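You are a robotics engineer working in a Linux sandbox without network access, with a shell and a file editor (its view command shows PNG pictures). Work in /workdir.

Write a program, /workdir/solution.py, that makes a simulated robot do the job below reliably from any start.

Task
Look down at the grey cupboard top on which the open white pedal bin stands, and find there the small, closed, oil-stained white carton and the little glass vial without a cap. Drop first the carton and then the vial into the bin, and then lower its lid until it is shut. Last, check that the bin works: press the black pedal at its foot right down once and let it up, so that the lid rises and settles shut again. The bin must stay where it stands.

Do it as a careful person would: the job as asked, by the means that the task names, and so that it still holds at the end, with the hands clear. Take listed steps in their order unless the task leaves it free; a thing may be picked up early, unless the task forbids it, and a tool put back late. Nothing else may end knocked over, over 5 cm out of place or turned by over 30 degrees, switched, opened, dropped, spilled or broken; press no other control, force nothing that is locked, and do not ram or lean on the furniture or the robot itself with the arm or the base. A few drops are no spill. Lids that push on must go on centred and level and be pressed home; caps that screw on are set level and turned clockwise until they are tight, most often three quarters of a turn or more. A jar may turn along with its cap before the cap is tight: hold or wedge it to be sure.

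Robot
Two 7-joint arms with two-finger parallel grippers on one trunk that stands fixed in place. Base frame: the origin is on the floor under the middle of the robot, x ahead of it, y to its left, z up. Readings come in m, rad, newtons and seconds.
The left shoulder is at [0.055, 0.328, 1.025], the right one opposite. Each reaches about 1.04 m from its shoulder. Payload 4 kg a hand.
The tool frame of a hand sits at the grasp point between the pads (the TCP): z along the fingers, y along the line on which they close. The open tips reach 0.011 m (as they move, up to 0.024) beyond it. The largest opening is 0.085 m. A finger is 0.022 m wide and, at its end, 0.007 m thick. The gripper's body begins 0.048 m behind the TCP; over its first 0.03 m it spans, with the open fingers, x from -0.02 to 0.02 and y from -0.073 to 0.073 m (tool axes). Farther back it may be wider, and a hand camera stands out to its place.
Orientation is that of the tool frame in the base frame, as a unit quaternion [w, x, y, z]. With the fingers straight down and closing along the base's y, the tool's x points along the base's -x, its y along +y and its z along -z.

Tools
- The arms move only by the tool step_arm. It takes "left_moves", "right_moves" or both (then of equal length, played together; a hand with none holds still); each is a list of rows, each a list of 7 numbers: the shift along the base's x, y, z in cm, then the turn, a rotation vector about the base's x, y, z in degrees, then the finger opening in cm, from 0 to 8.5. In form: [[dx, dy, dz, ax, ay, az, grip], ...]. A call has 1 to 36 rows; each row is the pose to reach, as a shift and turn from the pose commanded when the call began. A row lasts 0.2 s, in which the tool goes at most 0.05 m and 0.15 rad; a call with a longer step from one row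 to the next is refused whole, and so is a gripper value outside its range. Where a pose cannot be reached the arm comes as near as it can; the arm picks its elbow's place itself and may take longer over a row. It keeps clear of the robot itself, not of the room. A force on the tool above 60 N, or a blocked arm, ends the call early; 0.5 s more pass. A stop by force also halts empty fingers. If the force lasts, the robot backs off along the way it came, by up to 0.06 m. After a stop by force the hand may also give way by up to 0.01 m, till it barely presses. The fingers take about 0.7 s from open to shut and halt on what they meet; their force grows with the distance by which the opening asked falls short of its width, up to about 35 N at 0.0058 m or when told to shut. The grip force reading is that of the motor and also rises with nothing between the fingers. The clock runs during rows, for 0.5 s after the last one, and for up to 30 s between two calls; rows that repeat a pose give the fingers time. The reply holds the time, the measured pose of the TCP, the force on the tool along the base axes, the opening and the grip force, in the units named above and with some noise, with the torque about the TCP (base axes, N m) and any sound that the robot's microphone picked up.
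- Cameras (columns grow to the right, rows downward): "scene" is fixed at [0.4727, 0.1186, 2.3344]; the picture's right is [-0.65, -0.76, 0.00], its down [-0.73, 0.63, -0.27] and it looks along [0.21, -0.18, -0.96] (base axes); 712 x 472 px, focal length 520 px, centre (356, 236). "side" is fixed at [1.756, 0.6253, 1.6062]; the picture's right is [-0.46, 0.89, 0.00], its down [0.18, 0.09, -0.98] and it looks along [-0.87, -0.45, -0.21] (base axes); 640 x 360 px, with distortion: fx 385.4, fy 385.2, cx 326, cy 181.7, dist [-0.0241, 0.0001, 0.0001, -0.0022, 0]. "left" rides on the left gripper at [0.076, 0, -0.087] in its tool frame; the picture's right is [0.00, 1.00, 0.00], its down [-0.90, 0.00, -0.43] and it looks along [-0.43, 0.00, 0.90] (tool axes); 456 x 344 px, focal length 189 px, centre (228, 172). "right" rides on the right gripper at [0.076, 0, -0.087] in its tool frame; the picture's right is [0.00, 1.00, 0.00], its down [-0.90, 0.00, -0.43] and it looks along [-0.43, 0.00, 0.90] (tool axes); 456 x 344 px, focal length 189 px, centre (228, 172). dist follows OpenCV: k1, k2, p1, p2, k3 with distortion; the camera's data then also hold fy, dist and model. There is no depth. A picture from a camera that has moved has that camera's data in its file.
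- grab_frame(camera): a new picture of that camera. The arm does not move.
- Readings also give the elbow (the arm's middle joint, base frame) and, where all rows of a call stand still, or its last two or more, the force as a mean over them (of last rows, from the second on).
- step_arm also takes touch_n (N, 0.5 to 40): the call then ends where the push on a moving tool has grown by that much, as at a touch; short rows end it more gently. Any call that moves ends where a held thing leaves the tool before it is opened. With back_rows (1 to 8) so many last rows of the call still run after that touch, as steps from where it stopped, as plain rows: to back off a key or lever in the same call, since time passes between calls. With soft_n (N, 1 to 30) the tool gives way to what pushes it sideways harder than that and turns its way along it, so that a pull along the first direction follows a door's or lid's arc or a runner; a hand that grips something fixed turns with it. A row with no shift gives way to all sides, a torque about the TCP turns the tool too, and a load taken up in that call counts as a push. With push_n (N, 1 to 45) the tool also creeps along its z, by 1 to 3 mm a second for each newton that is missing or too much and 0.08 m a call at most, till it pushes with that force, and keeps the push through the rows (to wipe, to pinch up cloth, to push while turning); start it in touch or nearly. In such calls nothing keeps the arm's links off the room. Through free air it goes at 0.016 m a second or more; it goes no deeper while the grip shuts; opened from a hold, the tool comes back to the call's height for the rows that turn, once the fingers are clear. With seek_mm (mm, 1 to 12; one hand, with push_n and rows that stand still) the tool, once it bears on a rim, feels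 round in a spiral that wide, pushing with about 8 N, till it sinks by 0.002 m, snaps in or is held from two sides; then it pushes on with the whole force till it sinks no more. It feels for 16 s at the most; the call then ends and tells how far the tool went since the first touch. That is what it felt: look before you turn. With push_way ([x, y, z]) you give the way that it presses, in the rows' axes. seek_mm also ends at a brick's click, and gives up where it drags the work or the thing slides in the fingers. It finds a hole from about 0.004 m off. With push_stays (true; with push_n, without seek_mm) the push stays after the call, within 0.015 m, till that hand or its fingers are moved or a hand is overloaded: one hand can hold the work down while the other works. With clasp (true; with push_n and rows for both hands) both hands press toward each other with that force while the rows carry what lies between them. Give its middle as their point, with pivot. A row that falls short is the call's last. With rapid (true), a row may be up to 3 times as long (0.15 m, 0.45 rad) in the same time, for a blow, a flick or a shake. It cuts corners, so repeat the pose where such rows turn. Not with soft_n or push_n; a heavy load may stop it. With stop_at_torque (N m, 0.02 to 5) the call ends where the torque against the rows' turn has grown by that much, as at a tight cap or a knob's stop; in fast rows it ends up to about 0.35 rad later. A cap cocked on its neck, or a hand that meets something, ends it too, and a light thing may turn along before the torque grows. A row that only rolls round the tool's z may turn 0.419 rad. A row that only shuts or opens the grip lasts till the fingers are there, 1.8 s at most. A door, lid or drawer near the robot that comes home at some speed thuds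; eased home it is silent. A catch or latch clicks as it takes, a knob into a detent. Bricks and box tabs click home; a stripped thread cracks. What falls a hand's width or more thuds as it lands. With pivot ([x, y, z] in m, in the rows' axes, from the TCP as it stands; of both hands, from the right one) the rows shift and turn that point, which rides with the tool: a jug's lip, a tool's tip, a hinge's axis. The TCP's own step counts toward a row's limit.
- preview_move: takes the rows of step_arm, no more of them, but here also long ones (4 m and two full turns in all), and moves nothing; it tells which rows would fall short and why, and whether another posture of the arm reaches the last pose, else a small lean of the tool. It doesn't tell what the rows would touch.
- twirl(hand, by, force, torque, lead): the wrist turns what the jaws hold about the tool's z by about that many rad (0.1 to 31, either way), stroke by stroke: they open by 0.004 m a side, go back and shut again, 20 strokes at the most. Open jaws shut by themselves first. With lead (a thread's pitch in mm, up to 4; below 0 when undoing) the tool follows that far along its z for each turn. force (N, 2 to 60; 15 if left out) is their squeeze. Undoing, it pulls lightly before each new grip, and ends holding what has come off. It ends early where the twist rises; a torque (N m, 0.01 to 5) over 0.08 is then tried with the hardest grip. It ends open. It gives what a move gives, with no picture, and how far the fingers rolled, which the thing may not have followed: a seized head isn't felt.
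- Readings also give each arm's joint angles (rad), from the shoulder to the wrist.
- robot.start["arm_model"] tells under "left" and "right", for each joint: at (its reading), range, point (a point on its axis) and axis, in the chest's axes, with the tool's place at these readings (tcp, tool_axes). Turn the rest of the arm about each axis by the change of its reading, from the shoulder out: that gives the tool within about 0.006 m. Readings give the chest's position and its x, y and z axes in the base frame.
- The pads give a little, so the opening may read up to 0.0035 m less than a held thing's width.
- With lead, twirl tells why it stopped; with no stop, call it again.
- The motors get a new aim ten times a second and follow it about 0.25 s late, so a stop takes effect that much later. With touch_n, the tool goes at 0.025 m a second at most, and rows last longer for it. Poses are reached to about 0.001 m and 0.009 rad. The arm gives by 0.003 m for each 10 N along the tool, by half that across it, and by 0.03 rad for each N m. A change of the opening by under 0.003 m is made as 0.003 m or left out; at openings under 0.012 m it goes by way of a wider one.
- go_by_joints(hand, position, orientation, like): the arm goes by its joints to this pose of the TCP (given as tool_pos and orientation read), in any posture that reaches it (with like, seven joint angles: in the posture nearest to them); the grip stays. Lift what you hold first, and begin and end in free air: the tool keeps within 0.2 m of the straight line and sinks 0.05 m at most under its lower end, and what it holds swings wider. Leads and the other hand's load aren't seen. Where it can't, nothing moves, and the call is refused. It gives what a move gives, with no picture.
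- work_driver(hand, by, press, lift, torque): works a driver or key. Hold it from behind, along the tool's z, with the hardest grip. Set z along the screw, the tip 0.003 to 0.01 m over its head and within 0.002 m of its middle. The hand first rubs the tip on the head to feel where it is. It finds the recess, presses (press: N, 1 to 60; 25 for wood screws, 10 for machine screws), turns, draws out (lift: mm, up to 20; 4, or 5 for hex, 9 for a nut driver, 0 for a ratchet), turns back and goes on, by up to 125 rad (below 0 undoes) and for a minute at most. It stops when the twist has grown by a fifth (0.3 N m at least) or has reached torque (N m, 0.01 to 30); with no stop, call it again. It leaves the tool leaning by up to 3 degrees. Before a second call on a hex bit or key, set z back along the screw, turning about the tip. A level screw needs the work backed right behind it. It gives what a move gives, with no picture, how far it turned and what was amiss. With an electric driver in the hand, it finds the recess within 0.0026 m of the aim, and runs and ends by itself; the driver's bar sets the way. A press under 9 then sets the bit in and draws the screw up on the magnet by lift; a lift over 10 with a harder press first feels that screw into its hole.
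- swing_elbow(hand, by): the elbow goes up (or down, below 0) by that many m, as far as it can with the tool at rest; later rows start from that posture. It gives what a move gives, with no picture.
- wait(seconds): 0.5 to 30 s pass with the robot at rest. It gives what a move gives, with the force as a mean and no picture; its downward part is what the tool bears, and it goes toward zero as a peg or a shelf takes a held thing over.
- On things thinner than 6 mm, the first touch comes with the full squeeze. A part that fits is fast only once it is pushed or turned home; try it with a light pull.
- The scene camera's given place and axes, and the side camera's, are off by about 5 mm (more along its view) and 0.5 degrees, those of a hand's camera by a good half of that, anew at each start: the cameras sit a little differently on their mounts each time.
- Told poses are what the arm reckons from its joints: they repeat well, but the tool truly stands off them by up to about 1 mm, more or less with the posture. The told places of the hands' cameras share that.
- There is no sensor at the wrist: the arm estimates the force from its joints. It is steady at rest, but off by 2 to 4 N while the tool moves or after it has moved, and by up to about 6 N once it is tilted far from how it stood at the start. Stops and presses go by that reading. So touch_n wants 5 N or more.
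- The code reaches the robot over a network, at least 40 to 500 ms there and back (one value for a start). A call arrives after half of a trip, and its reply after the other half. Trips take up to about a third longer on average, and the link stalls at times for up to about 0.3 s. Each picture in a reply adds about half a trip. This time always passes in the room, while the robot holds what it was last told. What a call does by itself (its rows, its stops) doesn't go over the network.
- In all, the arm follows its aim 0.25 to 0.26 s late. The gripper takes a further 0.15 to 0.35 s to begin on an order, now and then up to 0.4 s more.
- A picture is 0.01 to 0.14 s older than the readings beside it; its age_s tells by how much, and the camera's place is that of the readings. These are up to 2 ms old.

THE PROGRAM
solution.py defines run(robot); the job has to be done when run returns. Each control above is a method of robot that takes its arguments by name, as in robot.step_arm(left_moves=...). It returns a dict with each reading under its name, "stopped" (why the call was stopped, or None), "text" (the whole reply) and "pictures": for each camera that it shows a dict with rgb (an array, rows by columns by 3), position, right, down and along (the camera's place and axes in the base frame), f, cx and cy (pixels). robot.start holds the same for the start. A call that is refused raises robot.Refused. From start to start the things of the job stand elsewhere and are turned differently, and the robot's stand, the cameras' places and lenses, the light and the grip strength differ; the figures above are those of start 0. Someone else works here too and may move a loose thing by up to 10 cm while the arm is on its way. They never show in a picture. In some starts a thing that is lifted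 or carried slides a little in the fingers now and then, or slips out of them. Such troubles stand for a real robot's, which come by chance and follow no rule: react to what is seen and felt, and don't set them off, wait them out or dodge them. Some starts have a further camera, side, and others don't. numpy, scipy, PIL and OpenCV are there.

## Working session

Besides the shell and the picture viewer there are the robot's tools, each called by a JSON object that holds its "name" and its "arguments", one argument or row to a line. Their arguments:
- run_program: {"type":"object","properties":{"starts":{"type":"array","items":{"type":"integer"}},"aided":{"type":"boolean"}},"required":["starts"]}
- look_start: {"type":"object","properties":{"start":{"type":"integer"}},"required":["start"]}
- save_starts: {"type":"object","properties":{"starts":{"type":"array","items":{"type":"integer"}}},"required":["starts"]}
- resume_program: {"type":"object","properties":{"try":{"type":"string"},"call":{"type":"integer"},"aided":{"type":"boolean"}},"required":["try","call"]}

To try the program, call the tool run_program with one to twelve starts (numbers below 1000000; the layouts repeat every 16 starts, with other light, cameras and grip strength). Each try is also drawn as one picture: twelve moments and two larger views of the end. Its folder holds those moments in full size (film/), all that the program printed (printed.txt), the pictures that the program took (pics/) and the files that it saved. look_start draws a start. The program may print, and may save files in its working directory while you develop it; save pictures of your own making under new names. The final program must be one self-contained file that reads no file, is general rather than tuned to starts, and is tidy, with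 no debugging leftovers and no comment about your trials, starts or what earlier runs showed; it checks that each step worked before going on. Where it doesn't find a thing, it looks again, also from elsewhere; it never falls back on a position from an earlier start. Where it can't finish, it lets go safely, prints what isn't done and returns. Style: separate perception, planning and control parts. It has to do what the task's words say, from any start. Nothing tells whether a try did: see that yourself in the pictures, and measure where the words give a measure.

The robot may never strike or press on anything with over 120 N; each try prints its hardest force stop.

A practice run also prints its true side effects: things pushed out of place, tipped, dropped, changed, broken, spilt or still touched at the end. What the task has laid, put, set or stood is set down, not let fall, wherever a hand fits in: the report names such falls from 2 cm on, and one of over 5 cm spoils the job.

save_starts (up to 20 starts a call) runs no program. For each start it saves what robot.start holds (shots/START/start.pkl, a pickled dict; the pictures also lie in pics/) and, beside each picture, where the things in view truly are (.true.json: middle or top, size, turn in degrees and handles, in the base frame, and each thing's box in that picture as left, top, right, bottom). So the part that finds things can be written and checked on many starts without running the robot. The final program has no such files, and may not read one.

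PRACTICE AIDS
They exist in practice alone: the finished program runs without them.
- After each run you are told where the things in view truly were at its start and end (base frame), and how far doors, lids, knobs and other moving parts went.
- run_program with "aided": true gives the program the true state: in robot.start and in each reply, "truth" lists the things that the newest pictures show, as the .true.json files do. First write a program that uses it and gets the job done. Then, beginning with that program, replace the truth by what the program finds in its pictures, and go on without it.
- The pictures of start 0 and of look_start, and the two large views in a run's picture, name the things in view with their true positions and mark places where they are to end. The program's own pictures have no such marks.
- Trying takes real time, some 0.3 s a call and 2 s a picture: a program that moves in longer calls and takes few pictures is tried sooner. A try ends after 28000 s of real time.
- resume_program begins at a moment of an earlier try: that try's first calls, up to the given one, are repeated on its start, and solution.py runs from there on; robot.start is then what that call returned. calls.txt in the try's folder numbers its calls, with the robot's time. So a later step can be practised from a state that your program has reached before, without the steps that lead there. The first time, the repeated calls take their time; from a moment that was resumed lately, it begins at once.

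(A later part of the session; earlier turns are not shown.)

```bash
cd /workdir && cat parts/1_perception.py | head -420
```

```text
# ---------------------------------------------------------------- perception: pictures and outlines

# What the open gripper covers of its own camera's picture: one half, in focal lengths from the centre.
GRIPPER_IN_PICTURE = np.array([(0, 0.61), (0.24, 0.61), (0.41, 0.7), (0.41, 0.62), (0.32, 0.4), (0.32, 0.11),
                               (0.58, 0.11), (0.7, 0.33), (0.86, 0.41), (1, 0.38), (1.6, 0.72), (1.6, 1.5), (0, 1.5)])
CLEAR_EDGE, FAINT_EDGE = 0.3, 0.06      # steps in log lightness: black against light, and light against grey


@dataclass(frozen=True)
class View:
    """A picture with its camera."""
    colour: np.ndarray      # logarithms of red, green and blue
    grey: np.ndarray        # their mean
    free: np.ndarray        # 1 where the robot does not cover the picture
    eye: np.ndarray
    axes: np.ndarray        # rows: right, down, along
    lens: np.ndarray        # fx, fy, cx, cy

    def project(self, points):
        """Pixels of the points, far outside the picture for those behind the camera."""
        local = (points - self.eye) @ self.axes.T
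        return self.lens[2:] + self.lens[:2] * local[..., :2] / np.maximum(local[..., 2:], 1e-3)

    def sample(self, image, points, how=cv2.INTER_LINEAR):
        """Values of an image at rows and columns of points, 0 outside it."""
        return cv2.remap(image, self.project(points).astype(np.float32), None, how)

    def shifted(self, offset):
        return replace(self, eye=self.eye + offset)

    def shows(self, points):
        return self.sample(self.free, points, cv2.INTER_NEAREST) > 0

    def pixel_size(self, point):
        return np.linalg.norm(point - self.eye) / self.lens[0]

    def along_sight(self, points, height):
        """Where the lines of sight through the points reach a height."""
        rays = points - self.eye
        return self.eye + rays * (height - self.eye[2]) / np.minimum(rays[..., 2:], -1e-3)


def make_view(picture, arms, on_hand, offset):
    """arms holds balls (centres and radii) that may cover the picture; offset corrects the camera's place."""
    rgb = np.ascontiguousarray(picture["rgb"], np.uint8)
    fx, fy, cx, cy = lens = np.array([picture["f"], picture.get("fy", picture["f"]), picture["cx"], picture["cy"]])
    free = np.zeros(rgb.shape[:2], np.uint8)
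    free[3:-3, 3:-3] = 1
    if picture.get("dist") is not None:
        matrix = np.array([[fx, 0, cx], [0, fy, cy], [0, 0, 1]])
        rgb, free = (cv2.undistort(image, matrix, np.array(picture["dist"], float)) for image in (rgb, free))
    colour = np.log(cv2.GaussianBlur(rgb.astype(np.float32), (0, 0), 0.6) + 25)
    view = View(colour, colour.mean(2), free, np.array(picture["position"]) + offset,
                np.array([picture["right"], picture["down"], picture["along"]]), lens)
    for centres, radii in arms:
        depths = (centres - view.eye) @ view.axes[2]
        for centre, radius, depth, pixel in zip(centres, radii, depths, view.project(centres)):
            if depth > 2 * radius:
                size = fx * (radius + 0.008) * np.linalg.norm(centre - view.eye) / depth ** 2
                cv2.circle(free, np.rint(pixel).astype(int).tolist(), int(size), 0, -1)
    if on_hand:
        for side in (1, -1):
            cv2.fillPoly(free, [np.rint(lens[2:] + lens[:2] * GRIPPER_IN_PICTURE * (side, 1)).astype(np.int32)], 0)
    return view


def edge(points, lighter, facing=0):
    """An outline: for each point, in a thing's own frame, its place, the way to the edge's lighter side
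    and the way it faces (0 where it shows from all sides)."""
    return np.stack(np.broadcast_arrays(points, unit(lighter), facing), 1)


def straight_edge(start, end, count, lighter, facing=0):
    return edge(np.linspace(start, end, count + 2)[1:-1], lighter, facing)


def circle(count, gap=0.0):
    """Level unit vectors all round, but for a gap on both sides of x."""
    return level(np.linspace(gap, 2 * np.pi - gap, count, endpoint=gap > 0))


def oriented(outline, poses):
    """An outline turned by the yaw of each of the poses (x, y, z, yaw)."""
    return np.moveaxis(np.tensordot(outline, turned(poses[:, 3:] * UP), (-1, -1)), -2, 0)


def edge_strengths(view, outline, poses, reach, half):
    """For each pose and point, the step in lightness across the edge (-1 to 1), and whether it is in view."""
    points, ways, facing = np.moveaxis(oriented(outline, poses), 2, 0)
    points = points + poses[:, None, :3]
    ways = ways * max(reach, view.pixel_size(points[0].mean(0)))
    shown = view.shows(points + ways) & view.shows(points - ways) & (((view.eye - points) * facing).sum(-1) >= 0)
    steps = (view.sample(view.grey, points + ways) - view.sample(view.grey, points - ways)) * shown
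    return steps / (np.abs(steps) + half), shown


def support(views, outline, poses, reach, half, signed=True):
    """How well the views bear out an outline at each pose, up to 1; a step of the size half counts half."""
    strengths, shown = map(np.hstack, zip(*(edge_strengths(view, outline, poses, reach, half) for view in views)))
    return (strengths if signed else np.abs(strengths)).sum(1) / np.maximum(shown.sum(1), 0.3 * len(outline))


def fitted(views, outline, pose, freedom, reaches, half, signed=True):
    """Climb to the best supported pose, from coarse to fine; freedom scales the steps in x, y, z and yaw."""
    moves = 0.6 * np.array(list(product(*[(0, -step, step) if step else (0,) for step in freedom])))
    for reach in reaches:
        for _ in range(6):
            scores = support(views, outline, pose + reach * moves, reach, half, signed)
            pose = pose + reach * moves[scores.argmax()]
            if scores.argmax() == 0:
                break
    return pose, scores.max()


def hand_camera_offset(sights):
    """How far a hand's camera sits off its told place, in the tool frame.

    It is read from where the open fingertips show in the (view, tool pose) pairs.
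    """
    side, inner, outer, tip = FINGER_WIDTH / 2, FULL_OPENING / 2, FULL_OPENING / 2 + FINGER_THICKNESS, 0.0095
    finger = np.vstack([straight_edge((side, inner, tip), (side, outer, tip), 5, (1, 0, 1)),
                        straight_edge((side, inner, tip), (-side, inner, tip), 8, (0, -1, 1)),
                        straight_edge((-side, inner, tip), (-side, inner, tip - 0.034), 10, (-1, -1, 0)),
                        straight_edge((side, outer, tip), (side, outer, tip - 0.012), 5, (1, 1, 0))])
    views = [replace(view, eye=(view.eye - at) @ rot, axes=view.axes @ rot, free=np.ones_like(view.free))
             for view, (at, rot) in sights]
    pose, _ = fitted(views, np.vstack([finger, finger * (1, -1, 1)]), np.zeros(4), (1, 1, 1, 0),
                     (0.004, 0.002, 0.001, 0.0004), CLEAR_EDGE)
    return -pose[:3]


# ---------------------------------------------------------------- perception: the bin

def body_outline(is_open):
    """The black bands at the bin's foot and rim, and the edge of its black inside."""
    ring = circle(48)
    wall = (BIN_RADIUS - 0.002) * ring
    bands = [edge(wall + 0.022 * UP, UP - ring, ring), edge(wall + (BIN_HEIGHT - 0.007) * UP, ring - UP, ring)]
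    return np.vstack(bands + [edge(wall - 0.0055 * ring + BIN_HEIGHT * UP, ring, UP)] * is_open)


def pedal_outline():
    side, root, height, facing = PEDAL_WIDTH / 2, PEDAL_NEAR + 0.015, PEDAL_HEIGHT - 0.003, (1, 0, 0.1)
    return np.vstack([
        straight_edge((PEDAL_NEAR, -side, PEDAL_HEIGHT), (PEDAL_NEAR, side, PEDAL_HEIGHT), 6, (-1, 0, 1), facing),
        straight_edge((PEDAL_FAR, -side, height), (PEDAL_FAR, side, height), 8, (1, 0, 0), facing),
        straight_edge((root, side, height), (PEDAL_FAR, side, height), 6, (0, 1, 0), facing),
        straight_edge((root, -side, height), (PEDAL_FAR, -side, height), 6, (0, -1, 0), facing)])


def lid_outline(angle):
    """The white lid's rim, its two faces as they show from the side, and its dark tab."""
    middle, outward, normal = Bin(np.zeros(3), 0.0).lid_frame(angle)
    rim, inner = circle(30, 25 * DEG), BIN_RADIUS / 2 * circle(10)
    near, far, side = BIN_RADIUS, BIN_RADIUS + TAB_LENGTH, TAB_WIDTH / 2
    outline = np.vstack([edge(BIN_RADIUS * rim, -rim), edge(inner, UP), edge(inner + 0.8 * LID_DOME * UP, -UP),
                         straight_edge((near, -side, 0), (near, side, 0), 5, (-1, 0, 0)),
                         straight_edge((far, -side, 0), (far, side, 0), 5, (1, 0, 0)),
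                         straight_edge((near, side, 0), (far, side, 0), 3, (0, 1, 0)),
                         straight_edge((near, -side, 0), (far, -side, 0), 3, (0, -1, 0))])
    outline = outline @ np.array([outward, (0, 1, 0), normal])
    outline[:, 0] += middle
    return outline


def bin_outline(lid):
    return np.vstack([body_outline(lid > 0), pedal_outline(), lid_outline(lid)])


def fit_bin(views, guess, finest):
    """The bin that stands near a guess, at whatever heading, and its support."""
    place, _ = fitted(views, body_outline(guess.lid > 0), guess.pose, (1, 1, 1, 0), (0.024, 0.012, 0.006), CLEAR_EDGE)
    outline, poses = bin_outline(guess.lid), place + np.outer(np.arange(0, 360, 3) * DEG, (0, 0, 0, 1))
    totals = sum(edge_strengths(view, outline, poses, 0.008, CLEAR_EDGE)[0].sum(1) for view in views)
    pose, score = fitted(views, outline, poses[totals.argmax()], (1, 1, 1, 6), np.geomspace(0.008, finest, 4), CLEAR_EDGE)
    return replace(guess, foot=pose[:3], heading=wrapped(pose[3])), score


def find_bin(views, lid):
    """The bin to a few centimetres, sought wherever the arms reach."""
    places = np.array(list(product(np.arange(0.3, 1.05, 0.02), np.arange(-0.8, 0.8, 0.02), CUPBOARD_SIZE[2:], [0])))
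    scores = support(views, body_outline(lid > 0), places, 0.02, 2 * CLEAR_EDGE)
    found = []
    for _ in range(3):
        place = places[scores.argmax()]
        scores[np.linalg.norm(places - place, axis=1) < 0.08] = -1
        found.append(fit_bin(views, Bin(place[:3], 0.0, lid), 0.006))
    return max(found, key=lambda entry: entry[1])[0]


def fixed_camera_offset(view, bin_):
    """The shift of a fixed camera that brings the bin in its picture to where it is known to stand."""
    pose, score = fitted([view], bin_outline(bin_.lid), bin_.pose, (1, 1, 1, 0), (0.024, 0.012, 0.006, 0.003), CLEAR_EDGE)
    return (bin_.foot - pose[:3]) * (score > 0.25)


def has_moved(views, bin_):
    """Whether the views show the bin clearly away from where it is held to stand."""
    outline = body_outline(False)
    poses = bin_.pose + np.array(list(product(*[np.arange(-0.12, 0.121, 0.006)] * 2, [0], [0])))
    scores = support(views, outline, poses, 0.005, CLEAR_EDGE)
    here = np.linalg.norm(poses - bin_.pose, axis=1) < 0.013
    return scores.max() > max(1.5 * scores[here].max(), 0.2)


def lid_angle(views, bin_):
    """0 where white covers the black mouth, else the raised lid's angle; None where the mouth is out of view."""
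    ring = circle(24)
    mouth = bin_.mouth + np.linspace(0.2, 0.8, 5)[:, None, None] * BIN_RADIUS * ring
    round_foot = bin_.foot + (BIN_RADIUS + np.linspace(0.03, 0.09, 5))[:, None, None] * ring
    black = []
    for view in views:
        beside = view.shows(round_foot) & ~bin_.hides(view.eye, round_foot)
        if beside.any() and unit(view.eye - bin_.mouth)[2] > 0.5:
            grey_top = np.median(view.sample(view.grey, round_foot)[beside])
            black += list(view.sample(view.grey, mouth)[view.shows(mouth)] < grey_top - 0.35)
    if len(black) < 40:
        return None
    if np.mean(black) < 0.1:
        return 0.0
    angles = np.arange(40, 96, 2) * DEG
    return max(angles, key=lambda angle: support(views, lid_outline(angle), bin_.pose[None], 0.006, CLEAR_EDGE)[0])


def lies_in_bin(view, bin_, name):
    """Whether a light patch of the thing's size shows on the bin's black floor, beside the pedal's lever."""
    step = 0.002
    along, side = np.meshgrid(*[np.arange(-0.13, 0.13, step)] * 2)
    cells = bin_.foot + 0.04 * UP + along[..., None] * bin_.front + side[..., None] * bin_.across
    floor = view.shows(cells) & (np.hypot(along, side) < 0.103) & ((along < 0.04) | (np.abs(side) > 0.02))
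    disc = cv2.getStructuringElement(cv2.MORPH_ELLIPSE, (31, 31))
    light = cv2.morphologyEx(view.sample(view.grey, cells), cv2.MORPH_TOPHAT, disc) > 0.25
    areas = np.bincount(ndimage.label(floor & light)[0].ravel())[1:] * step ** 2
    least, most = (0.0015, 0.012) if name == "carton" else (0.0002, 0.0012)
    return bool(((areas > least) & (areas < most)).any())


# ---------------------------------------------------------------- perception: the cupboard top

CELL = 0.003


def opened(cells, radius):
    """The cells without the parts that are too narrow to hold a disc of this radius."""
    size = 2 * round(radius / CELL) + 1
    disc = cv2.getStructuringElement(cv2.MORPH_ELLIPSE, (size, size))
    return cv2.morphologyEx(np.uint8(cells), cv2.MORPH_OPEN, disc) > 0


def distance_to(cells):
    return np.minimum(cv2.distanceTransform(np.uint8(~cells), cv2.DIST_L2, 5) * CELL, 2)


@dataclass(frozen=True)
class Reading:
    """What one view tells of each cell of the cupboard top."""
    view: View
    seen: np.ndarray
    bare: np.ndarray
    covered: np.ndarray     # by something well larger than the vial
    lightness: np.ndarray   # against that of the bare top
    tint: np.ndarray        # red, green and blue, likewise


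class TopMap:
    """The cupboard top as a grid of cells round the bin: how far it goes, and where it is clear."""

    def __init__(self, bin_, views):
        """Grow the bare top from the bin's foot through the views."""
        steps = np.arange(-0.78, 0.78, CELL)
        self.bin = bin_
        self.cells = bin_.foot + np.stack(np.meshgrid(steps, steps, [0], indexing="ij"), -1)[:, :, 0]
        radial = np.linalg.norm(self.cells - bin_.foot, axis=-1)
        self.round_bin = radial < BIN_RADIUS + 0.07
        self.at_bin = (radial < BIN_RADIUS + 0.02) | (bin_.pedal_distance(self.cells + PEDAL_HEIGHT * UP) < 0.025)
        self.clear, self.beyond = np.zeros_like(self.at_bin), np.zeros_like(radial)
        votes = np.zeros_like(radial)
        for view in views:
            reading = self.read(view)
            votes += reading.bare - 0.3 * (reading.seen & ~reading.bare)
            self.clear |= reading.bare
        self.cupboard = self.fit_cupboard(votes)
        within = self.cupboard.distance(self.cells) == 0
        self.clear &= within
        if self.clear.sum() * CELL ** 2 < 0.05:
            raise Trouble("the cupboard top was not made out")
        self.beyond = distance_to(within) - distance_to(~within)
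        self.to_clutter = self.measure_clutter()

    def fit_cupboard(self, votes):
        """The cupboard, placed and turned so that its top takes in the most votes."""
        fits, size = [], np.rint(np.divide(CUPBOARD_SIZE[:2], 2 * CELL)).astype(int)
        for yaw in np.arange(0, 180, 1.5) * DEG:
            cells = self.bin.foot + (self.cells[::2, ::2] - self.bin.foot) @ turned(yaw * UP).T
            sums = ndimage.uniform_filter(self.at(votes, cells), size, mode="constant")
            fits.append((sums.max(), Thing("cupboard", cells.reshape(-1, 3)[sums.argmax()], yaw, CUPBOARD_SIZE)))
        return max(fits, key=lambda fit: fit[0])[1]

    def measure_clutter(self):
        return distance_to(opened(~self.clear & ~self.at_bin & (self.beyond < -0.025), 0.011))

    def at(self, grid, points):
        index = np.clip(np.rint((points[..., :2] - self.cells[0, 0, :2]) / CELL).astype(int), 0, len(grid) - 1)
        return grid[index[..., 0], index[..., 1]]

    def spots(self):
        """Places to look at that together cover the top."""
        shares = np.array(list(product((-0.125, 0.125, -0.375, 0.375), (-0.25, 0.25), [0])))
        spots = self.cupboard.foot + shares * CUPBOARD_SIZE @ turned(self.cupboard.yaw * UP).T
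        return [spot for spot in spots if not self.at(self.at_bin, spot)]

    def read(self, view):
        """The bare top is the smooth stretch of the picture that reaches, and looks like, the clear cells."""
        smooth = cv2.GaussianBlur(view.colour, (0, 0), 1.1)
        slope = np.sqrt(sum(np.square(part) for part in np.gradient(smooth, axis=(0, 1))).mean(2))
        flat = cv2.morphologyEx(np.uint8((slope < 0.012) & (view.free > 0)), cv2.MORPH_OPEN, np.ones((3, 3)))
        patches = cv2.dilate(np.float32(cv2.connectedComponents(flat, connectivity=4)[1]), np.ones((5, 5)))
        rays = view.eye - self.cells
        steep = rays[..., 2] > 0.5 * np.hypot(rays[..., 0], rays[..., 1])
        seen = view.shows(self.cells) & steep & (self.beyond < 0.05)
        seen[seen] = ~self.bin.hides(view.eye, self.cells[seen])
        patches = view.sample(patches, self.cells, cv2.INTER_NEAREST).astype(int) * seen
        colours = view.sample(smooth, self.cells)
        usable = (patches > 0) & ~self.at_bin
        known = usable & (distance_to(~self.clear) > 0.015 if self.clear.any() else self.round_bin)
        if known.sum() < 100:
            return Reading(view, *np.zeros((4, *seen.shape), bool), np.zeros_like(colours))
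        colours -= np.percentile(colours[known], 65, axis=0)
        lightness = colours.mean(-1)
        tint = colours - lightness[..., None]
        alike = (patches > 0) & (np.abs(tint).max(-1) < 0.07) & (np.abs(lightness) < 0.5)
        seeds = (known | usable & self.round_bin) & alike & (np.abs(lightness) < 0.12)
        areas = np.bincount(patches.ravel()) * CELL ** 2
        bare = ((np.bincount(patches[seeds], minlength=len(areas)) > 30) & (areas > 0.008))[patches] & alike
        covered = opened(seen & ~bare & (self.beyond < -0.03), 0.012 + 2.5 * view.pixel_size(self.cells[known][0]))
        return Reading(view, seen, bare, covered, lightness, tint)

    def renew(self, reading, thing):
        """Take over what a close view shows round a thing that is to be picked up."""
        itself = [thing.distance(reading.view.along_sight(self.cells, thing.foot[2] + share * thing.size[2])) < 0.022
                  for share in (0, 0.5, 1)]
        blocked = reading.covered & (thing.distance(self.cells) < 0.15)
        self.clear = (self.clear | reading.bare) & ~blocked | np.any(itself, 0)
        self.to_clutter = self.measure_clutter()


# ---------------------------------------------------------------- perception: the carton and the vial

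def box_outline(size):
    """The edges of a box's top, and then in the same order those of its underside."""
    length, width, height = size
    corners = np.array([(1, 1, 0), (-1, 1, 0), (-1, -1, 0), (1, -1, 0), (1, 1, 0)]) * (length / 2, width / 2, 0)
    underside = np.vstack([straight_edge(a, b, 4 + int(np.linalg.norm(b - a) / 0.02), -(a + b), a + b)
                           for a, b in zip(corners, corners[1:])])
    return np.vstack([edge(underside[:, 0] + height * UP, underside[:, 1]), underside])


def carton_looks(top, reading, size, poses):
    """For each pose, how far the box's top is white or stained, times how far the cupboard round it is bare."""
    view, feet, height = reading.view, poses[:, None, :3], top.bin.foot[2]
    upper, lower = np.split(oriented(box_outline(size), poses), 2, axis=1)
    facing = ((view.eye - feet) * lower[:, :, 2]).sum(-1, keepdims=True) > 0
    margin = 0.01 + 4 * view.pixel_size(poses[0, :3])
    outer = view.along_sight(feet + np.where(facing, lower[:, :, 0], upper[:, :, 0]) - margin * upper[:, :, 1], height)
    inner = view.along_sight(feet + upper[:, :, 0] * (0.65, 0.65, 1), height)
    lighter = top.at(reading.lightness, inner) > np.median(top.at(reading.lightness, outer), 1)[:, None] + 0.05
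    tint = top.at(reading.tint, inner)
    right_colour = np.maximum(lighter & (np.abs(tint).max(-1) < 0.1), 0.7 * (tint[..., 0] > 0.08))
    room = np.where(reading.bare, 1, np.where(reading.seen & (top.beyond < -0.02), 0, 0.6))
    return (top.at(reading.seen & ~reading.bare, inner) * right_colour).mean(1) * top.at(room, outer).mean(1)


def find_cartons(top, reading):
    """What may be the carton, lying or on end, each with a score of up to 1."""
    view, found = reading.view, []
    pale = (distance_to(reading.bare | ~reading.seen | top.at_bin) > 0.008) & (reading.lightness > -0.05)
    middles = top.cells[::3, ::3][pale[::3, ::3]]
    if not len(middles):
        return []
    for size, odds in ((CARTON_SIZE, 1), (UPENDED_CARTON_SIZE, 0.7)):
        outline = box_outline(size)
        places = view.along_sight(middles, top.bin.foot[2] + size[2]) - size[2] * UP
        poses = np.array([(*place, yaw) for place in places for yaw in np.arange(0, 180, 12) * DEG])
        scores = carton_looks(top, reading, size, poses) * (top.at(top.beyond, poses) < 0.01)
        best = np.argsort(-scores)[:400]
        poses, scores = poses[best], scores[best] * support([view], outline, poses[best], 0.006, FAINT_EDGE, False)
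        for _ in range(2):
            pose = poses[scores.argmax()]
            scores[np.linalg.norm(poses[:, :3] - pose[:3], axis=1) < 0.08] = 0
            pose, edges = fitted([view], outline, pose, (1, 1, 0, 2 / size[0]), (0.006, 0.003, 0.0015), FAINT_EDGE, False)
            looks = carton_looks(top, reading, size, pose[None])[0]
            found.append((Thing("carton", pose[:3], pose[3], size), odds * edges * looks))
    return found


def fit_vial(view, cell, size, outline, yaws):
    """Pose, support and size of a vial whose middle shows at about this cell."""
    foot = view.along_sight(cell, cell[2] + size[2] / 2) - size[2] / 2 * UP
    poses = np.append(foot, 0) + list(product(*[np.arange(-0.014, 0.015, 0.002)] * 2, [0], yaws))
    scores = sum(support([view], outline, poses, 0.002, FAINT_EDGE, signed) for signed in (False, True))
    freedom = (1, 1, 0, 60 * (len(yaws) > 1))
    return *fitted([view], outline, poses[scores.argmax()], freedom, (0.0015, 0.001), FAINT_EDGE, False), size


def find_vials(top, reading):
    """What may be the vial, upright or lying, each with a score of up to 1: small spots with edges in all directions."""
    view, found = reading.view, []
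    if not reading.bare.any():
        return []
    down, right = np.gradient(view.grey)
    damping, on_top = (np.hypot(down, right) + 0.03) ** 2, distance_to(~reading.seen) > 0.004
    a, b, c = (cv2.GaussianBlur(view.sample(part / damping, top.cells) * on_top, (0, 0), 0.007 / CELL)
               for part in (down * down, down * right, right * right))
    busy, spotted = a + c, (a + c) / 2 - np.hypot((a - c) / 2, b)
    pedal = top.bin.pedal_distance(view.along_sight(top.cells, top.bin.pedal[2])) < 0.005
    alone = on_top & (distance_to(reading.covered | pedal | ~view.shows(top.cells)) > 0.02)
    peaks = (spotted == ndimage.maximum_filter(spotted, 11)) & (spotted > 2 * np.median(spotted[reading.bare]) + 0.008)
    grey = np.where(on_top, (np.abs(reading.lightness + 0.1) < 0.45) & (np.abs(reading.tint).max(-1) < 0.07), 0.85)
```

```bash
cd /workdir && sed -n 420,450p parts/1_perception.py; cat parts/2_planning.py
```

```text
    grey = np.where(on_top, (np.abs(reading.lightness + 0.1) < 0.45) & (np.abs(reading.tint).max(-1) < 0.07), 0.85)
    ring = circle(20)
    crown = edge(VIAL_TOP_RADIUS * ring + VIAL_SIZE[2] * UP, -ring)
    upright = np.vstack([crown, edge(VIAL_SIZE[0] / 2 * ring, -ring, ring)[::2]])
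    lying = np.split(box_outline(np.multiply(LYING_VIAL_SIZE, (1, 0.9, 0.5))), 2)[0]
    rays = np.linspace(0.022, 0.046, 4)[:, None, None] * circle(32)
    for cell in top.cells[peaks & alone & (top.beyond < 0.01)]:
        among_grey = top.at(grey, cell + 0.03 * ring).mean()
        if among_grey < 0.6:
            continue
        pose, edges, size = max(fit_vial(view, cell, VIAL_SIZE, upright, [0]),
                                fit_vial(view, cell, LYING_VIAL_SIZE, lying, np.arange(0, 180, 15) * DEG),
                                key=lambda fit: fit[1])
        middle = view.along_sight(pose[:3] + size[2] / 2 * UP, cell[2])
        isolation = 1 - top.at(busy, middle + rays).min(0).max() / top.at(busy, cell)
        if size == VIAL_SIZE:
            shine = edge_strengths(view, crown, pose[None], 0.002, FAINT_EDGE)[0][0]
            score = max(edges * isolation, (ndimage.uniform_filter1d(shine, 5, mode="wrap").min() + shine.mean()) / 2)
        else:
            score = (edges + support([view], lying, pose[None], 0.002, FAINT_EDGE)[0]) / 2 * max(isolation, 0) ** 0.5
        found.append((Thing("vial", pose[:3], pose[3], size), among_grey * score))
    return found


def find_things(name, top, reading, least):
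    """(thing, score) for what scores at least so much, best first."""
    found = (find_cartons if name == "carton" else find_vials)(top, reading)
    return sorted((entry for entry in found if entry[1] >= least), key=lambda entry: -entry[1])

# ---------------------------------------------------------------- planning

CLEAR_SIGHT = unit([-0.22, 0.0, 1.0])       # a line of sight that passes over the fingers
FINGER_BALLS = 8                            # the first balls of the hand's shape
LIMIT_MARGIN = 0.08
CLUTTER_HEIGHTS = (0.10, 0.04)              # of whatever else lies on the cupboard top: ample, and likely
SURROUNDINGS_HEIGHT = 0.27                  # of whatever stands round the cupboard
WANTED_CLEARANCE = 0.035


def tip_reach(opening):
    """How far the fingertips reach beyond the TCP."""
    return 0.024 - 0.013 * (opening / FULL_OPENING) ** 2


def hand_shape(opening):
    """Balls (x, y, z, radius) that cover hand and wrist in the tool frame, fingers first."""
    half, tip = opening / 2, tip_reach(opening)
    mirrored = [(0.005, half + 0.004, tip - 0.006, 0.007), (-0.005, half + 0.004, tip - 0.006, 0.007),
                (0, half + 0.005, tip - 0.022, 0.012), (0, half + 0.009, tip - 0.042, 0.017),
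                (0, 0.03 + half * 0.65, tip - 0.064, 0.021), (0, 0.043 + half * 0.3, -0.076, 0.021),
                (0.01, 0.008 + half * 0.55, -0.046, 0.011), (-0.01, 0.008 + half * 0.55, -0.046, 0.011),
                (0.055, 0.028, -0.155, 0.028)]
    single = [(0, 0, -0.072, 0.026), (0, 0, -0.097, 0.041), (0, 0, -0.135, 0.045), (0.078, 0, -0.096, 0.027),
              (-0.045, 0, -0.102, 0.025), (0, 0, -0.18, 0.05), (0, 0, -0.225, 0.052), (0, 0, -0.27, 0.06)]
    return np.array([(x, s * y, z, r) for x, y, z, r in mirrored for s in (1, -1)] + single)


def lowest_tip(orientation, opening):
    """The lowest corner of the fingertips, from the TCP, while they shut from this opening."""
    corners = np.array([(x * FINGER_WIDTH / 2, y * (w / 2 + FINGER_THICKNESS), tip_reach(w))
                        for x, y, w in product((1, -1), (1, -1), (0, opening / 2, opening))]) @ orientation.T
    return corners[corners[:, 2] < corners[:, 2].min() + 1e-4].mean(0)


class Arm:
    """Kinematics of one arm, for many postures (rows of joint angles) at once."""

    def __init__(self, model, chest):
        self.zero = np.array(model["at"])
        self.low, self.high = np.array(model["range"]).T
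        self.points, self.axes = np.array(model["point"]) + chest, unit(model["axis"])
        self.tcp = np.array(model["tcp"]) + chest
        self.orientation = tool_frame(model["tool_axes"][2], model["tool_axes"][1])
        self.shoulder = self.points[1]
        self.crosses = [np.cross(np.eye(3), axis) for axis in self.axes]

    def forward(self, q):
        """Position and orientation of the TCP, and a point and the axis of each joint."""
        rot, shift = np.tile(np.eye(3), (len(q), 1, 1)), np.zeros((len(q), 3))
        points, axes = [], []
        for point, axis, cross, angle in zip(self.points, self.axes, self.crosses, (q - self.zero).T):
            points.append(rot @ point + shift)
            axes.append(rot @ axis)
            angle = angle[:, None, None]
            rot = rot @ (np.eye(3) + np.sin(angle) * cross + (1 - np.cos(angle)) * (cross @ cross))
            shift = points[-1] - rot @ point
        return rot @ self.tcp + shift, rot @ self.orientation, np.stack(points, 1), np.stack(axes, 1)

    def solve(self, position, orientation, q, rounds):
        """Follow to the poses with least joint motion, as the arm does; tell which are reached well."""
        for done in range(rounds + 1):
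            at, rot, points, axes = self.forward(q)
            error = np.hstack([position - at, 0.3 * turn_between(rot, orientation)])
            if done == rounds:
                break
            jacobian = np.concatenate([np.cross(axes, at[:, None] - points), 0.3 * axes], 2)
            normal = np.swapaxes(jacobian, 1, 2) @ jacobian + 1e-4 * np.eye(6)
            step = (jacobian @ np.linalg.solve(normal, error[..., None]))[..., 0]
            step *= 0.4 / np.maximum(np.abs(step).max(1, keepdims=True), 0.4)
            q = np.clip(q + step, self.low, self.high)
        within = ((q > self.low + LIMIT_MARGIN) & (q < self.high - LIMIT_MARGIN)).all(1)
        return q, within & (q[:, 3] > 0.3) & (np.linalg.norm(error, axis=1) < 0.003)

    def seeds(self, present, toward):
        """Postures to start a search from: the present one, and elbow-up ones that face a point."""
        first = np.sign(self.axes[0, 2]) * azimuth_of(toward - self.shoulder)
        facing = [(first + swing, 0.5, swing, 1.4, 0, 1.0, roll)
                  for swing, roll in product((-0.7, 0, 0.7), (-2.2, 0, 2.2))]
        return np.vstack([present, facing])

    def balls(self, q, opening):
        """Centres and radii of balls that cover the hand and the arm's links."""
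        at, rot, points, _ = self.forward(q)
        hand = hand_shape(opening)
        links = [points[:, a] + share * (points[:, b] - points[:, a])
                 for a, b, shares in ((1, 3, (0.4, 0.6, 0.8, 1)), (3, 5, (0.2, 0.4, 0.6, 0.8, 1)))
                 for share in shares]
        centres = np.concatenate([at[:, None] + hand[:, :3] @ np.swapaxes(rot, 1, 2), np.stack(links, 1)], 1)
        return centres, np.concatenate([hand[:, 3], np.full(len(links), 0.068)])


@dataclass(frozen=True)
class Room:
    """What a moving arm has to keep clear of."""
    bin: Bin
    top: TopMap             # None until it is mapped
    other_arm: tuple        # centres and radii
    opening: float = FULL_OPENING
    touches: tuple = ()     # what the fingers may touch: "top", "lid", "wall", "pedal"
    clutter_height: float = CLUTTER_HEIGHTS[0]

    def clearance(self, centres, radii):
        """The least gap for each set of balls; the small ones, which move exactly, count it twice."""
        height = centres[..., 2] - self.bin.foot[2]
        to_clutter, to_surroundings = np.inf, np.maximum(0.55 - np.linalg.norm(centres[..., :2], axis=-1), 0)
        if self.top:
            to_clutter = self.top.at(self.top.to_clutter, centres)
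            to_surroundings = np.maximum(to_surroundings, 0.2 - self.top.at(self.top.beyond, centres))
        distances = {
            "top": height,
            "clutter": np.hypot(to_clutter, np.maximum(height - self.clutter_height, 0)),
            "surroundings": np.hypot(to_surroundings, np.maximum(height - SURROUNDINGS_HEIGHT, 0)),
            "wall": self.bin.wall_distance(centres),
            "lid": self.bin.lid_distance(centres),
            "pedal": self.bin.pedal_distance(centres),
            "mast": np.linalg.norm(centres[..., :2] - HEAD[:2], axis=-1) - 0.07,
            "head": np.linalg.norm(centres - HEAD, axis=-1) - 0.13,
        }
        for name in self.touches:
            distances[name][:, :FINGER_BALLS] = np.inf
        others, other_radii = self.other_arm
        squares = (centres ** 2).sum(-1)[..., None] - 2 * centres @ others.T + (others ** 2).sum(-1)
        distances["arm"] = (np.sqrt(np.maximum(squares, 0)) - other_radii).min(-1) - 0.02
        gaps = np.minimum.reduce(list(distances.values())) - radii
        return (gaps * np.where(radii < 0.04, 2, 1)).min(1)


def tightness(clearance):
    """Cost of passing with this clearance."""
    return np.where(clearance > 0, 3 * np.maximum(1 - clearance / WANTED_CLEARANCE, 0) ** 2, np.inf)


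@dataclass
class Plan:
    """Tool poses to pass through in straight legs, and the arm's posture at the first and last."""
    poses: list
    cost: float = 0.0
    hand: str = None
    first: np.ndarray = None
    last: np.ndarray = None


def follow(arm, q, paths, rooms, load=None):
    """Play equally long lists of poses from postures q, with one room for each leg.

    load gives balls (x, y, z, radius) in the tool frame for each path.
    Returns the last postures and the costs, which are infinite where a path fails.
    """
    positions = np.array([[p for p, _ in path] for path in paths])
    orientations = np.array([[r for _, r in path] for path in paths])
    q, cost = q.copy(), np.zeros(len(q))
    for leg, room in enumerate(rooms):
        shift = positions[:, leg + 1] - positions[:, leg]
        turn = turn_between(orientations[:, leg], orientations[:, leg + 1])
        steps = int(1 + max(np.linalg.norm(shift, axis=1).max() / 0.04, np.linalg.norm(turn, axis=1).max() / 0.25))
        for share in np.arange(1, steps + 1) / steps:
            alive = np.flatnonzero(np.isfinite(cost))
            if not len(alive):
                return q, cost
            at = positions[alive, leg] + share * shift[alive]
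            rot = turned(share * turn[alive]) @ orientations[alive, leg]
            moved, reached = arm.solve(at, rot, q[alive], 2)
            reached &= np.abs(moved - q[alive]).max(1) < 0.45
            centres, radii = arm.balls(moved, room.opening)
            if load is not None:
                held = at[:, None] + load[alive, :, :3] @ np.swapaxes(rot, 1, 2)
                centres, radii = np.concatenate([centres, held], 1), np.concatenate([radii, load[0, :, 3]])
            strain = np.maximum(0.7 - moved[:, 3], 0) * 3
            here = np.where(reached, tightness(room.clearance(centres, radii)) + strain, np.inf)
            q[alive], cost[alive] = moved, np.maximum(cost[alive], here)
    return q, cost


def feasible(arm, hand, present, plans, rooms):
    """The plans that this arm can follow, each in every posture that serves, cheapest first."""
    if not plans:
        return []
    seeds = arm.seeds(present, np.mean([plan.poses[0][0] for plan in plans], 0))
    plans = [plan for plan in plans
             if all(np.linalg.norm(p - 0.31 * r[:, 2] - arm.shoulder) < 0.73 for p, r in plan.poses)]
    if not plans:
        return []
    q = np.tile(seeds, (len(plans), 1))
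    plans = [plan for plan in plans for _ in seeds]
    q, reached = arm.solve(np.array([plan.poses[0][0] for plan in plans]),
                           np.array([plan.poses[0][1] for plan in plans]), q, 16)
    cost = tightness(replace(rooms[0], touches=()).clearance(*arm.balls(q, rooms[0].opening)))
    elbow = arm.forward(q)[2][:, 3, 2] - arm.shoulder[2]
    cost += 4 * np.maximum(0.25 - elbow, 0) + 0.15 * np.linalg.norm(q - present, axis=1)
    keep = np.flatnonzero(reached & np.isfinite(cost) & (elbow > 0.05))
    if not len(keep):
        return []
    last, on_the_way = follow(arm, q[keep], [plans[i].poses for i in keep], rooms[:len(plans[0].poses) - 1])
    found = [replace(plans[i], hand=hand, first=q[i], last=end, cost=plans[i].cost + cost[i] + more)
             for i, end, more in zip(keep, last, on_the_way) if np.isfinite(more)]
    return sorted(found, key=lambda plan: plan.cost)


def joint_route(arm, room, start, goal, rng):
    """Postures that lead from start to goal through free air, or None."""
    def leg_costs(a, b):
        shares = np.linspace(0, 1, 24)[:, None, None]
        centres, radii = arm.balls((a + shares * (b - a)).reshape(-1, 7), room.opening)
        gaps = room.clearance(centres, radii).reshape(len(shares), -1)
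        travel = np.linalg.norm(np.diff(centres[:, 0].reshape(len(shares), -1, 3), axis=0), axis=2).sum(0)
        return tightness(gaps.min(0) - slack) + 2 * travel + 0.2 * np.linalg.norm(b - a, axis=-1)

    at_ends = room.clearance(*arm.balls(np.array([start, goal]), room.opening)).min()
    slack = min(0.015, at_ends - 0.003)
    for spread in (0.35, 0.6, 0.9):
        vias = start + rng.uniform(0.15, 0.85, (200, 1)) * (goal - start) + rng.normal(0, spread, (200, 7))
        vias = np.clip(vias, arm.low + 2 * LIMIT_MARGIN, arm.high - 2 * LIMIT_MARGIN)
        vias[0] = (start + goal) / 2
        costs = leg_costs(start, vias) + leg_costs(vias, goal)
        costs[1:] += 0.5
        best = np.argmin(costs)
        if np.isfinite(costs[best]):
            corners = [start, goal] if best == 0 else [start, vias[best], goal]
            return [q for a, b in zip(corners, corners[1:]) for q in nearly_straight(arm, a, b)]
    return None


def nearly_straight(arm, a, b):
    """Split a joint move into pieces over which the tool keeps near a straight line."""
    path = arm.forward(a + np.linspace(0, 1, 9)[:, None] * (b - a))[0]
    if np.linalg.norm(path - np.linspace(path[0], path[-1], 9), axis=1).max() < 0.04:
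        return [b]
    return nearly_straight(arm, a, (a + b) / 2) + nearly_straight(arm, (a + b) / 2, b)


def look_plans(arm, bin_, target, distances, slants):
    """Poses from which the hand camera sees a point, from one of the distances and slants."""
    plans = []
    ahead = azimuth_of(target - arm.shoulder)
    round_it = target + 0.04 * circle(8)
    round_it = round_it[np.linalg.norm((round_it - bin_.foot)[:, :2], axis=1) > BIN_RADIUS + 0.01]
    for (far, distance), (steep, slant), swing, flip in product(
            enumerate(distances), enumerate(slants), np.array([0, -25, 25, -50, 50, -80, 80]) * DEG, (1, -1)):
        rot = leaning(ahead + swing, slant + flip * np.arcsin(CLEAR_SIGHT[0]), flip)
        eye = target - distance * rot @ CLEAR_SIGHT
        if not bin_.hides(eye, round_it).any():
            plans.append(Plan([(eye - rot @ CAMERA_IN_TOOL, rot)], 0.5 * (far + steep) + 0.5 * abs(swing)))
    return plans


def park_plans(arm):
    """Poses beside the robot, out of the other arm's way."""
    side = np.sign(arm.shoulder[1])
    return [Plan([(arm.shoulder + 0.36 * level(side * swing) + 0.3 * UP,
                   leaning(side * swing, 25 * DEG, flip))], abs(swing - 35 * DEG))
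            for swing, flip in product(np.array([35, 20, 55]) * DEG, (1, -1))]


def grip_opening(thing):
    return min(thing.size[1] + 0.036, FULL_OPENING)


def grip_pose(thing, orientation, short):
    """The TCP's pose for gripping a thing low down, so far short of its middle, the tips just clear of the top."""
    gap = max(0.004, thing.size[2] - 0.034)
    position = thing.foot - 0.009 * orientation[:, 2] - short
    position[2] = thing.foot[2] + gap - lowest_tip(orientation, grip_opening(thing))[2]
    return position, orientation


def backed_off(pose, distance):
    return pose[0] - distance * pose[1][:, 2], pose[1]


def raised(pose, height):
    return pose[0] + height * UP, pose[1]


def yaw_change(thing, seen):
    period = np.pi if thing.size[0] > 1.2 * thing.size[1] else np.pi / 2
    return 0.0 if thing.round else wrapped(seen.yaw - thing.yaw, period)


def stands_as(thing, seen):
    """Whether a thing is seen so near to where it was that a plan for it still serves."""
    return (seen.size == thing.size and np.linalg.norm(seen.foot - thing.foot) < 0.015
            and abs(yaw_change(thing, seen)) < 15 * DEG)


def following(pose, thing, seen):
    """A pose that was planned for a thing, moved along with it."""
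    rot = turned(yaw_change(thing, seen) * UP)
    return seen.foot + rot @ (pose[0] - thing.foot), rot @ pose[1]


HOVER, NEAR, LIFT = 0.14, 0.06, 0.12


def grip_plans(arm, bin_, thing, cramped):
    """Ways to come down on a thing, grip it across its middle and lift it; where cramped, by its near end."""
    if thing.round:
        ways = azimuth_of(thing.foot - arm.shoulder) + np.arange(-90, 91, 22.5) * DEG
    else:
        lengthwise = cramped and thing.size[0] < grip_opening(thing) - 0.015
        ways = thing.yaw + np.arange(0, 360, 90 if lengthwise else 180) * DEG
    leans = np.array([0, -10, 10, -20, 20, -32, 32] if thing.name == "carton" else [0]) * DEG
    short = cramped * max(0.009, 0.28 * thing.size[0])
    lift = LIFT * UP + cramped * 0.03 * unit(thing.foot - bin_.foot)
    plans = []
    for way, tilt, lean, flip in product(ways, np.array([0, 12, 24, 36, 48, 60]) * DEG, leans, (1, -1)):
        grip = grip_pose(thing, turned(lean * level(way)) @ leaning(way, tilt, flip), short * level(way))
        hover = backed_off(grip, HOVER)
        if not bin_.hides(hover[0] + hover[1] @ CAMERA_IN_TOOL, thing.foot[None]).any():
            plans.append(Plan([hover, backed_off(grip, NEAR), grip, (grip[0] + lift, grip[1])],
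                              1.2 * tilt ** 2 + 6 * abs(lean) + 2 * cramped))
    return plans


def load_shape(thing, grip):
    """Balls (x, y, z, radius) that cover a gripped thing, in the tool frame."""
    axis = UP if thing.size[2] > thing.size[0] else level(thing.yaw)
    thin, _, long = sorted(thing.size)
    centres = thing.middle + np.outer((-1, 0, 1), axis) * (long - thin) / 2
    return np.column_stack([(centres - grip[0]) @ grip[1], np.full(3, 0.8 * thin)])


def with_carry(arm, room, thing, grips):
    """Extend grip plans by the way up beside the bin, over its rim and down into its mouth."""
    bin_ = room.bin
    ahead = azimuth_of(bin_.foot - arm.shoulder)
    from_bin = azimuth_of(thing.foot - bin_.foot)
    toward_robot = np.sign(wrapped(ahead + np.pi - from_bin))
    carries = []
    for round_by, swing, tilt, flip, depth in product(
            np.array([0, 30, 60]) * DEG, np.array([0, -35, 35]) * DEG,
            np.array([35, 50, 65]) * DEG, (1, -1), (0.04, 0.0, -0.04)):
        rot = leaning(ahead + swing, tilt, flip)
        release = bin_.mouth + 0.01 * bin_.front - depth * UP
        beside = bin_.mouth + 0.23 * level(from_bin + toward_robot * round_by) + 0.09 * UP
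        above = release + (depth + 0.09) * UP
        over_edge = max(room.top.at(room.top.beyond, beside) + 0.05, 0)
        carries.append(Plan([(beside, rot), (above, rot), (release, rot)],
                            round_by + 0.5 * tilt - 15 * depth + 10 * over_edge))
    pairs = [(grip, carry) for grip in grips for carry in carries
             if np.linalg.norm(turn_between(grip.poses[-1][1], carry.poses[0][1])) < 130 * DEG]
    if not pairs:
        return []
    last, costs = follow(arm, np.array([grip.last for grip, _ in pairs]),
                         [grip.poses[-1:] + carry.poses for grip, carry in pairs], [room] * 3,
                         np.array([load_shape(thing, grip.poses[2]) for grip, _ in pairs]))
    best = {}
    for (grip, carry), end, cost in zip(pairs, last, costs):
        cost += grip.cost + carry.cost + 0.1 * np.linalg.norm(end - grip.last)
        if np.isfinite(cost) and (id(grip) not in best or cost < best[id(grip)].cost):
            best[id(grip)] = replace(grip, poses=grip.poses + carry.poses, last=end, cost=cost)
    return list(best.values())


FORK_OPENING = 0.07
FORK_ANGLES = np.array([94, 86, 78, 70, 62, 54, 46, 38, 30, 23, 16, 10, 5, 0]) * DEG
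FORK_PACES = ((slice(1, 12), 0.012), (slice(12, 14), 0.004), (slice(14, 16), 0.0015), (slice(16, 17), 0.02))


def fork_poses(bin_, side, rim_angle, slant, skew, end_slant, end_skew, flip):
    """Take the lid's edge between the open fingers and bring it down, ending under its tab.

    The upper finger pulls the lid over its balance and the lower one then bears it. The fork comes
    from one side, rim_angle away from the tab, and slides round to the tab on the way down. slant
    turns the tool from the hinge's direction toward the hinge, skew out of the lid's plane.
    """
    poses = []
    for angle in np.minimum(FORK_ANGLES, bin_.lid):
        early = np.clip((angle - 23 * DEG) / (57 * DEG), 0, 1)
        pulling = np.clip((angle - 30 * DEG) / (24 * DEG), 0, 1)
        on_lid = np.clip((angle - 16 * DEG) / (14 * DEG), 0, 1)
        middle, outward, normal = bin_.lid_frame(angle)
        slanted, skewed = end_slant + early * (slant - end_slant), end_skew + early * (skew - end_skew)
        in_plane = -side * np.cos(slanted) * bin_.across - np.sin(slanted) * outward
        rot = tool_frame(np.cos(skewed) * in_plane + np.sin(skewed) * normal, flip * normal)
        upward = flip * rot[:, 1]
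        radial = np.cos(early * rim_angle) * outward + side * np.sin(early * rim_angle) * bin_.across
        under_lid = BIN_RADIUS - 0.02 - pulling * max(FORK_OPENING * upward @ radial, 0)
        under_tab = BIN_RADIUS + 0.005 + FINGER_WIDTH / 2 * np.cos(slanted)
        lower_tip = middle + (under_tab + on_lid * (under_lid - under_tab)) * radial - 0.024 * pulling * normal
        poses.append((lower_tip + FORK_OPENING / 2 * upward - tip_reach(FORK_OPENING) * rot[:, 2], rot))
    free = raised(poses[-1], -0.018)
    return [backed_off(poses[0], 0.1)] + poses + [free, backed_off(free, 0.09)]


def lid_plans(bin_):
    plans = []
    for side, rim_angle, slant, skew, end_slant, end_skew, flip in product(
            (1, -1), (90, 65), (0, 25, -20), (0, 15, 30), (35, 55, 80), (12, 22), (1, -1)):
        angles = np.array([rim_angle, slant, skew, end_slant, end_skew]) * DEG
        plans.append(Plan(fork_poses(bin_, side, *angles, flip), 3 * abs(angles[2])))
    return plans


def lid_rooms(room):
    angles = [*np.minimum(FORK_ANGLES, room.bin.lid), 0, 0]
    return [replace(room, bin=replace(room.bin, lid=angle), opening=FORK_OPENING, touches=("lid", "wall"))
            for angle in angles]


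PEDAL_GAP = 0.012
PEDAL_SHARES = (0.25, 0.5, 0.75, 1)         # of its travel, at which the rising lid is checked against the arm


def pedal_plans(bin_):
    """Ways to set the shut fingertips just over the pedal and push it straight down."""
    plans = []
    for swing, tilt, flip in product(np.arange(-75, 76, 25) * DEG, np.arange(15, 66, 10) * DEG, (1, -1)):
        rot = leaning(bin_.heading + np.pi + swing, tilt, flip)
        over = bin_.pedal + 0.004 * bin_.front + PEDAL_GAP * UP - lowest_tip(rot, 0), rot
        down = [raised(over, -PEDAL_GAP - share * PEDAL_TRAVEL) for share in PEDAL_SHARES]
        plans.append(Plan([backed_off(over, 0.12), over] + down, 1.5 * tilt + 0.5 * abs(swing)))
    return plans


def pedal_rooms(room):
    return [replace(room, bin=replace(room.bin, lid=share * 70 * DEG), opening=0, touches=("pedal", "top"))
            for share in (0, *PEDAL_SHARES)]
```

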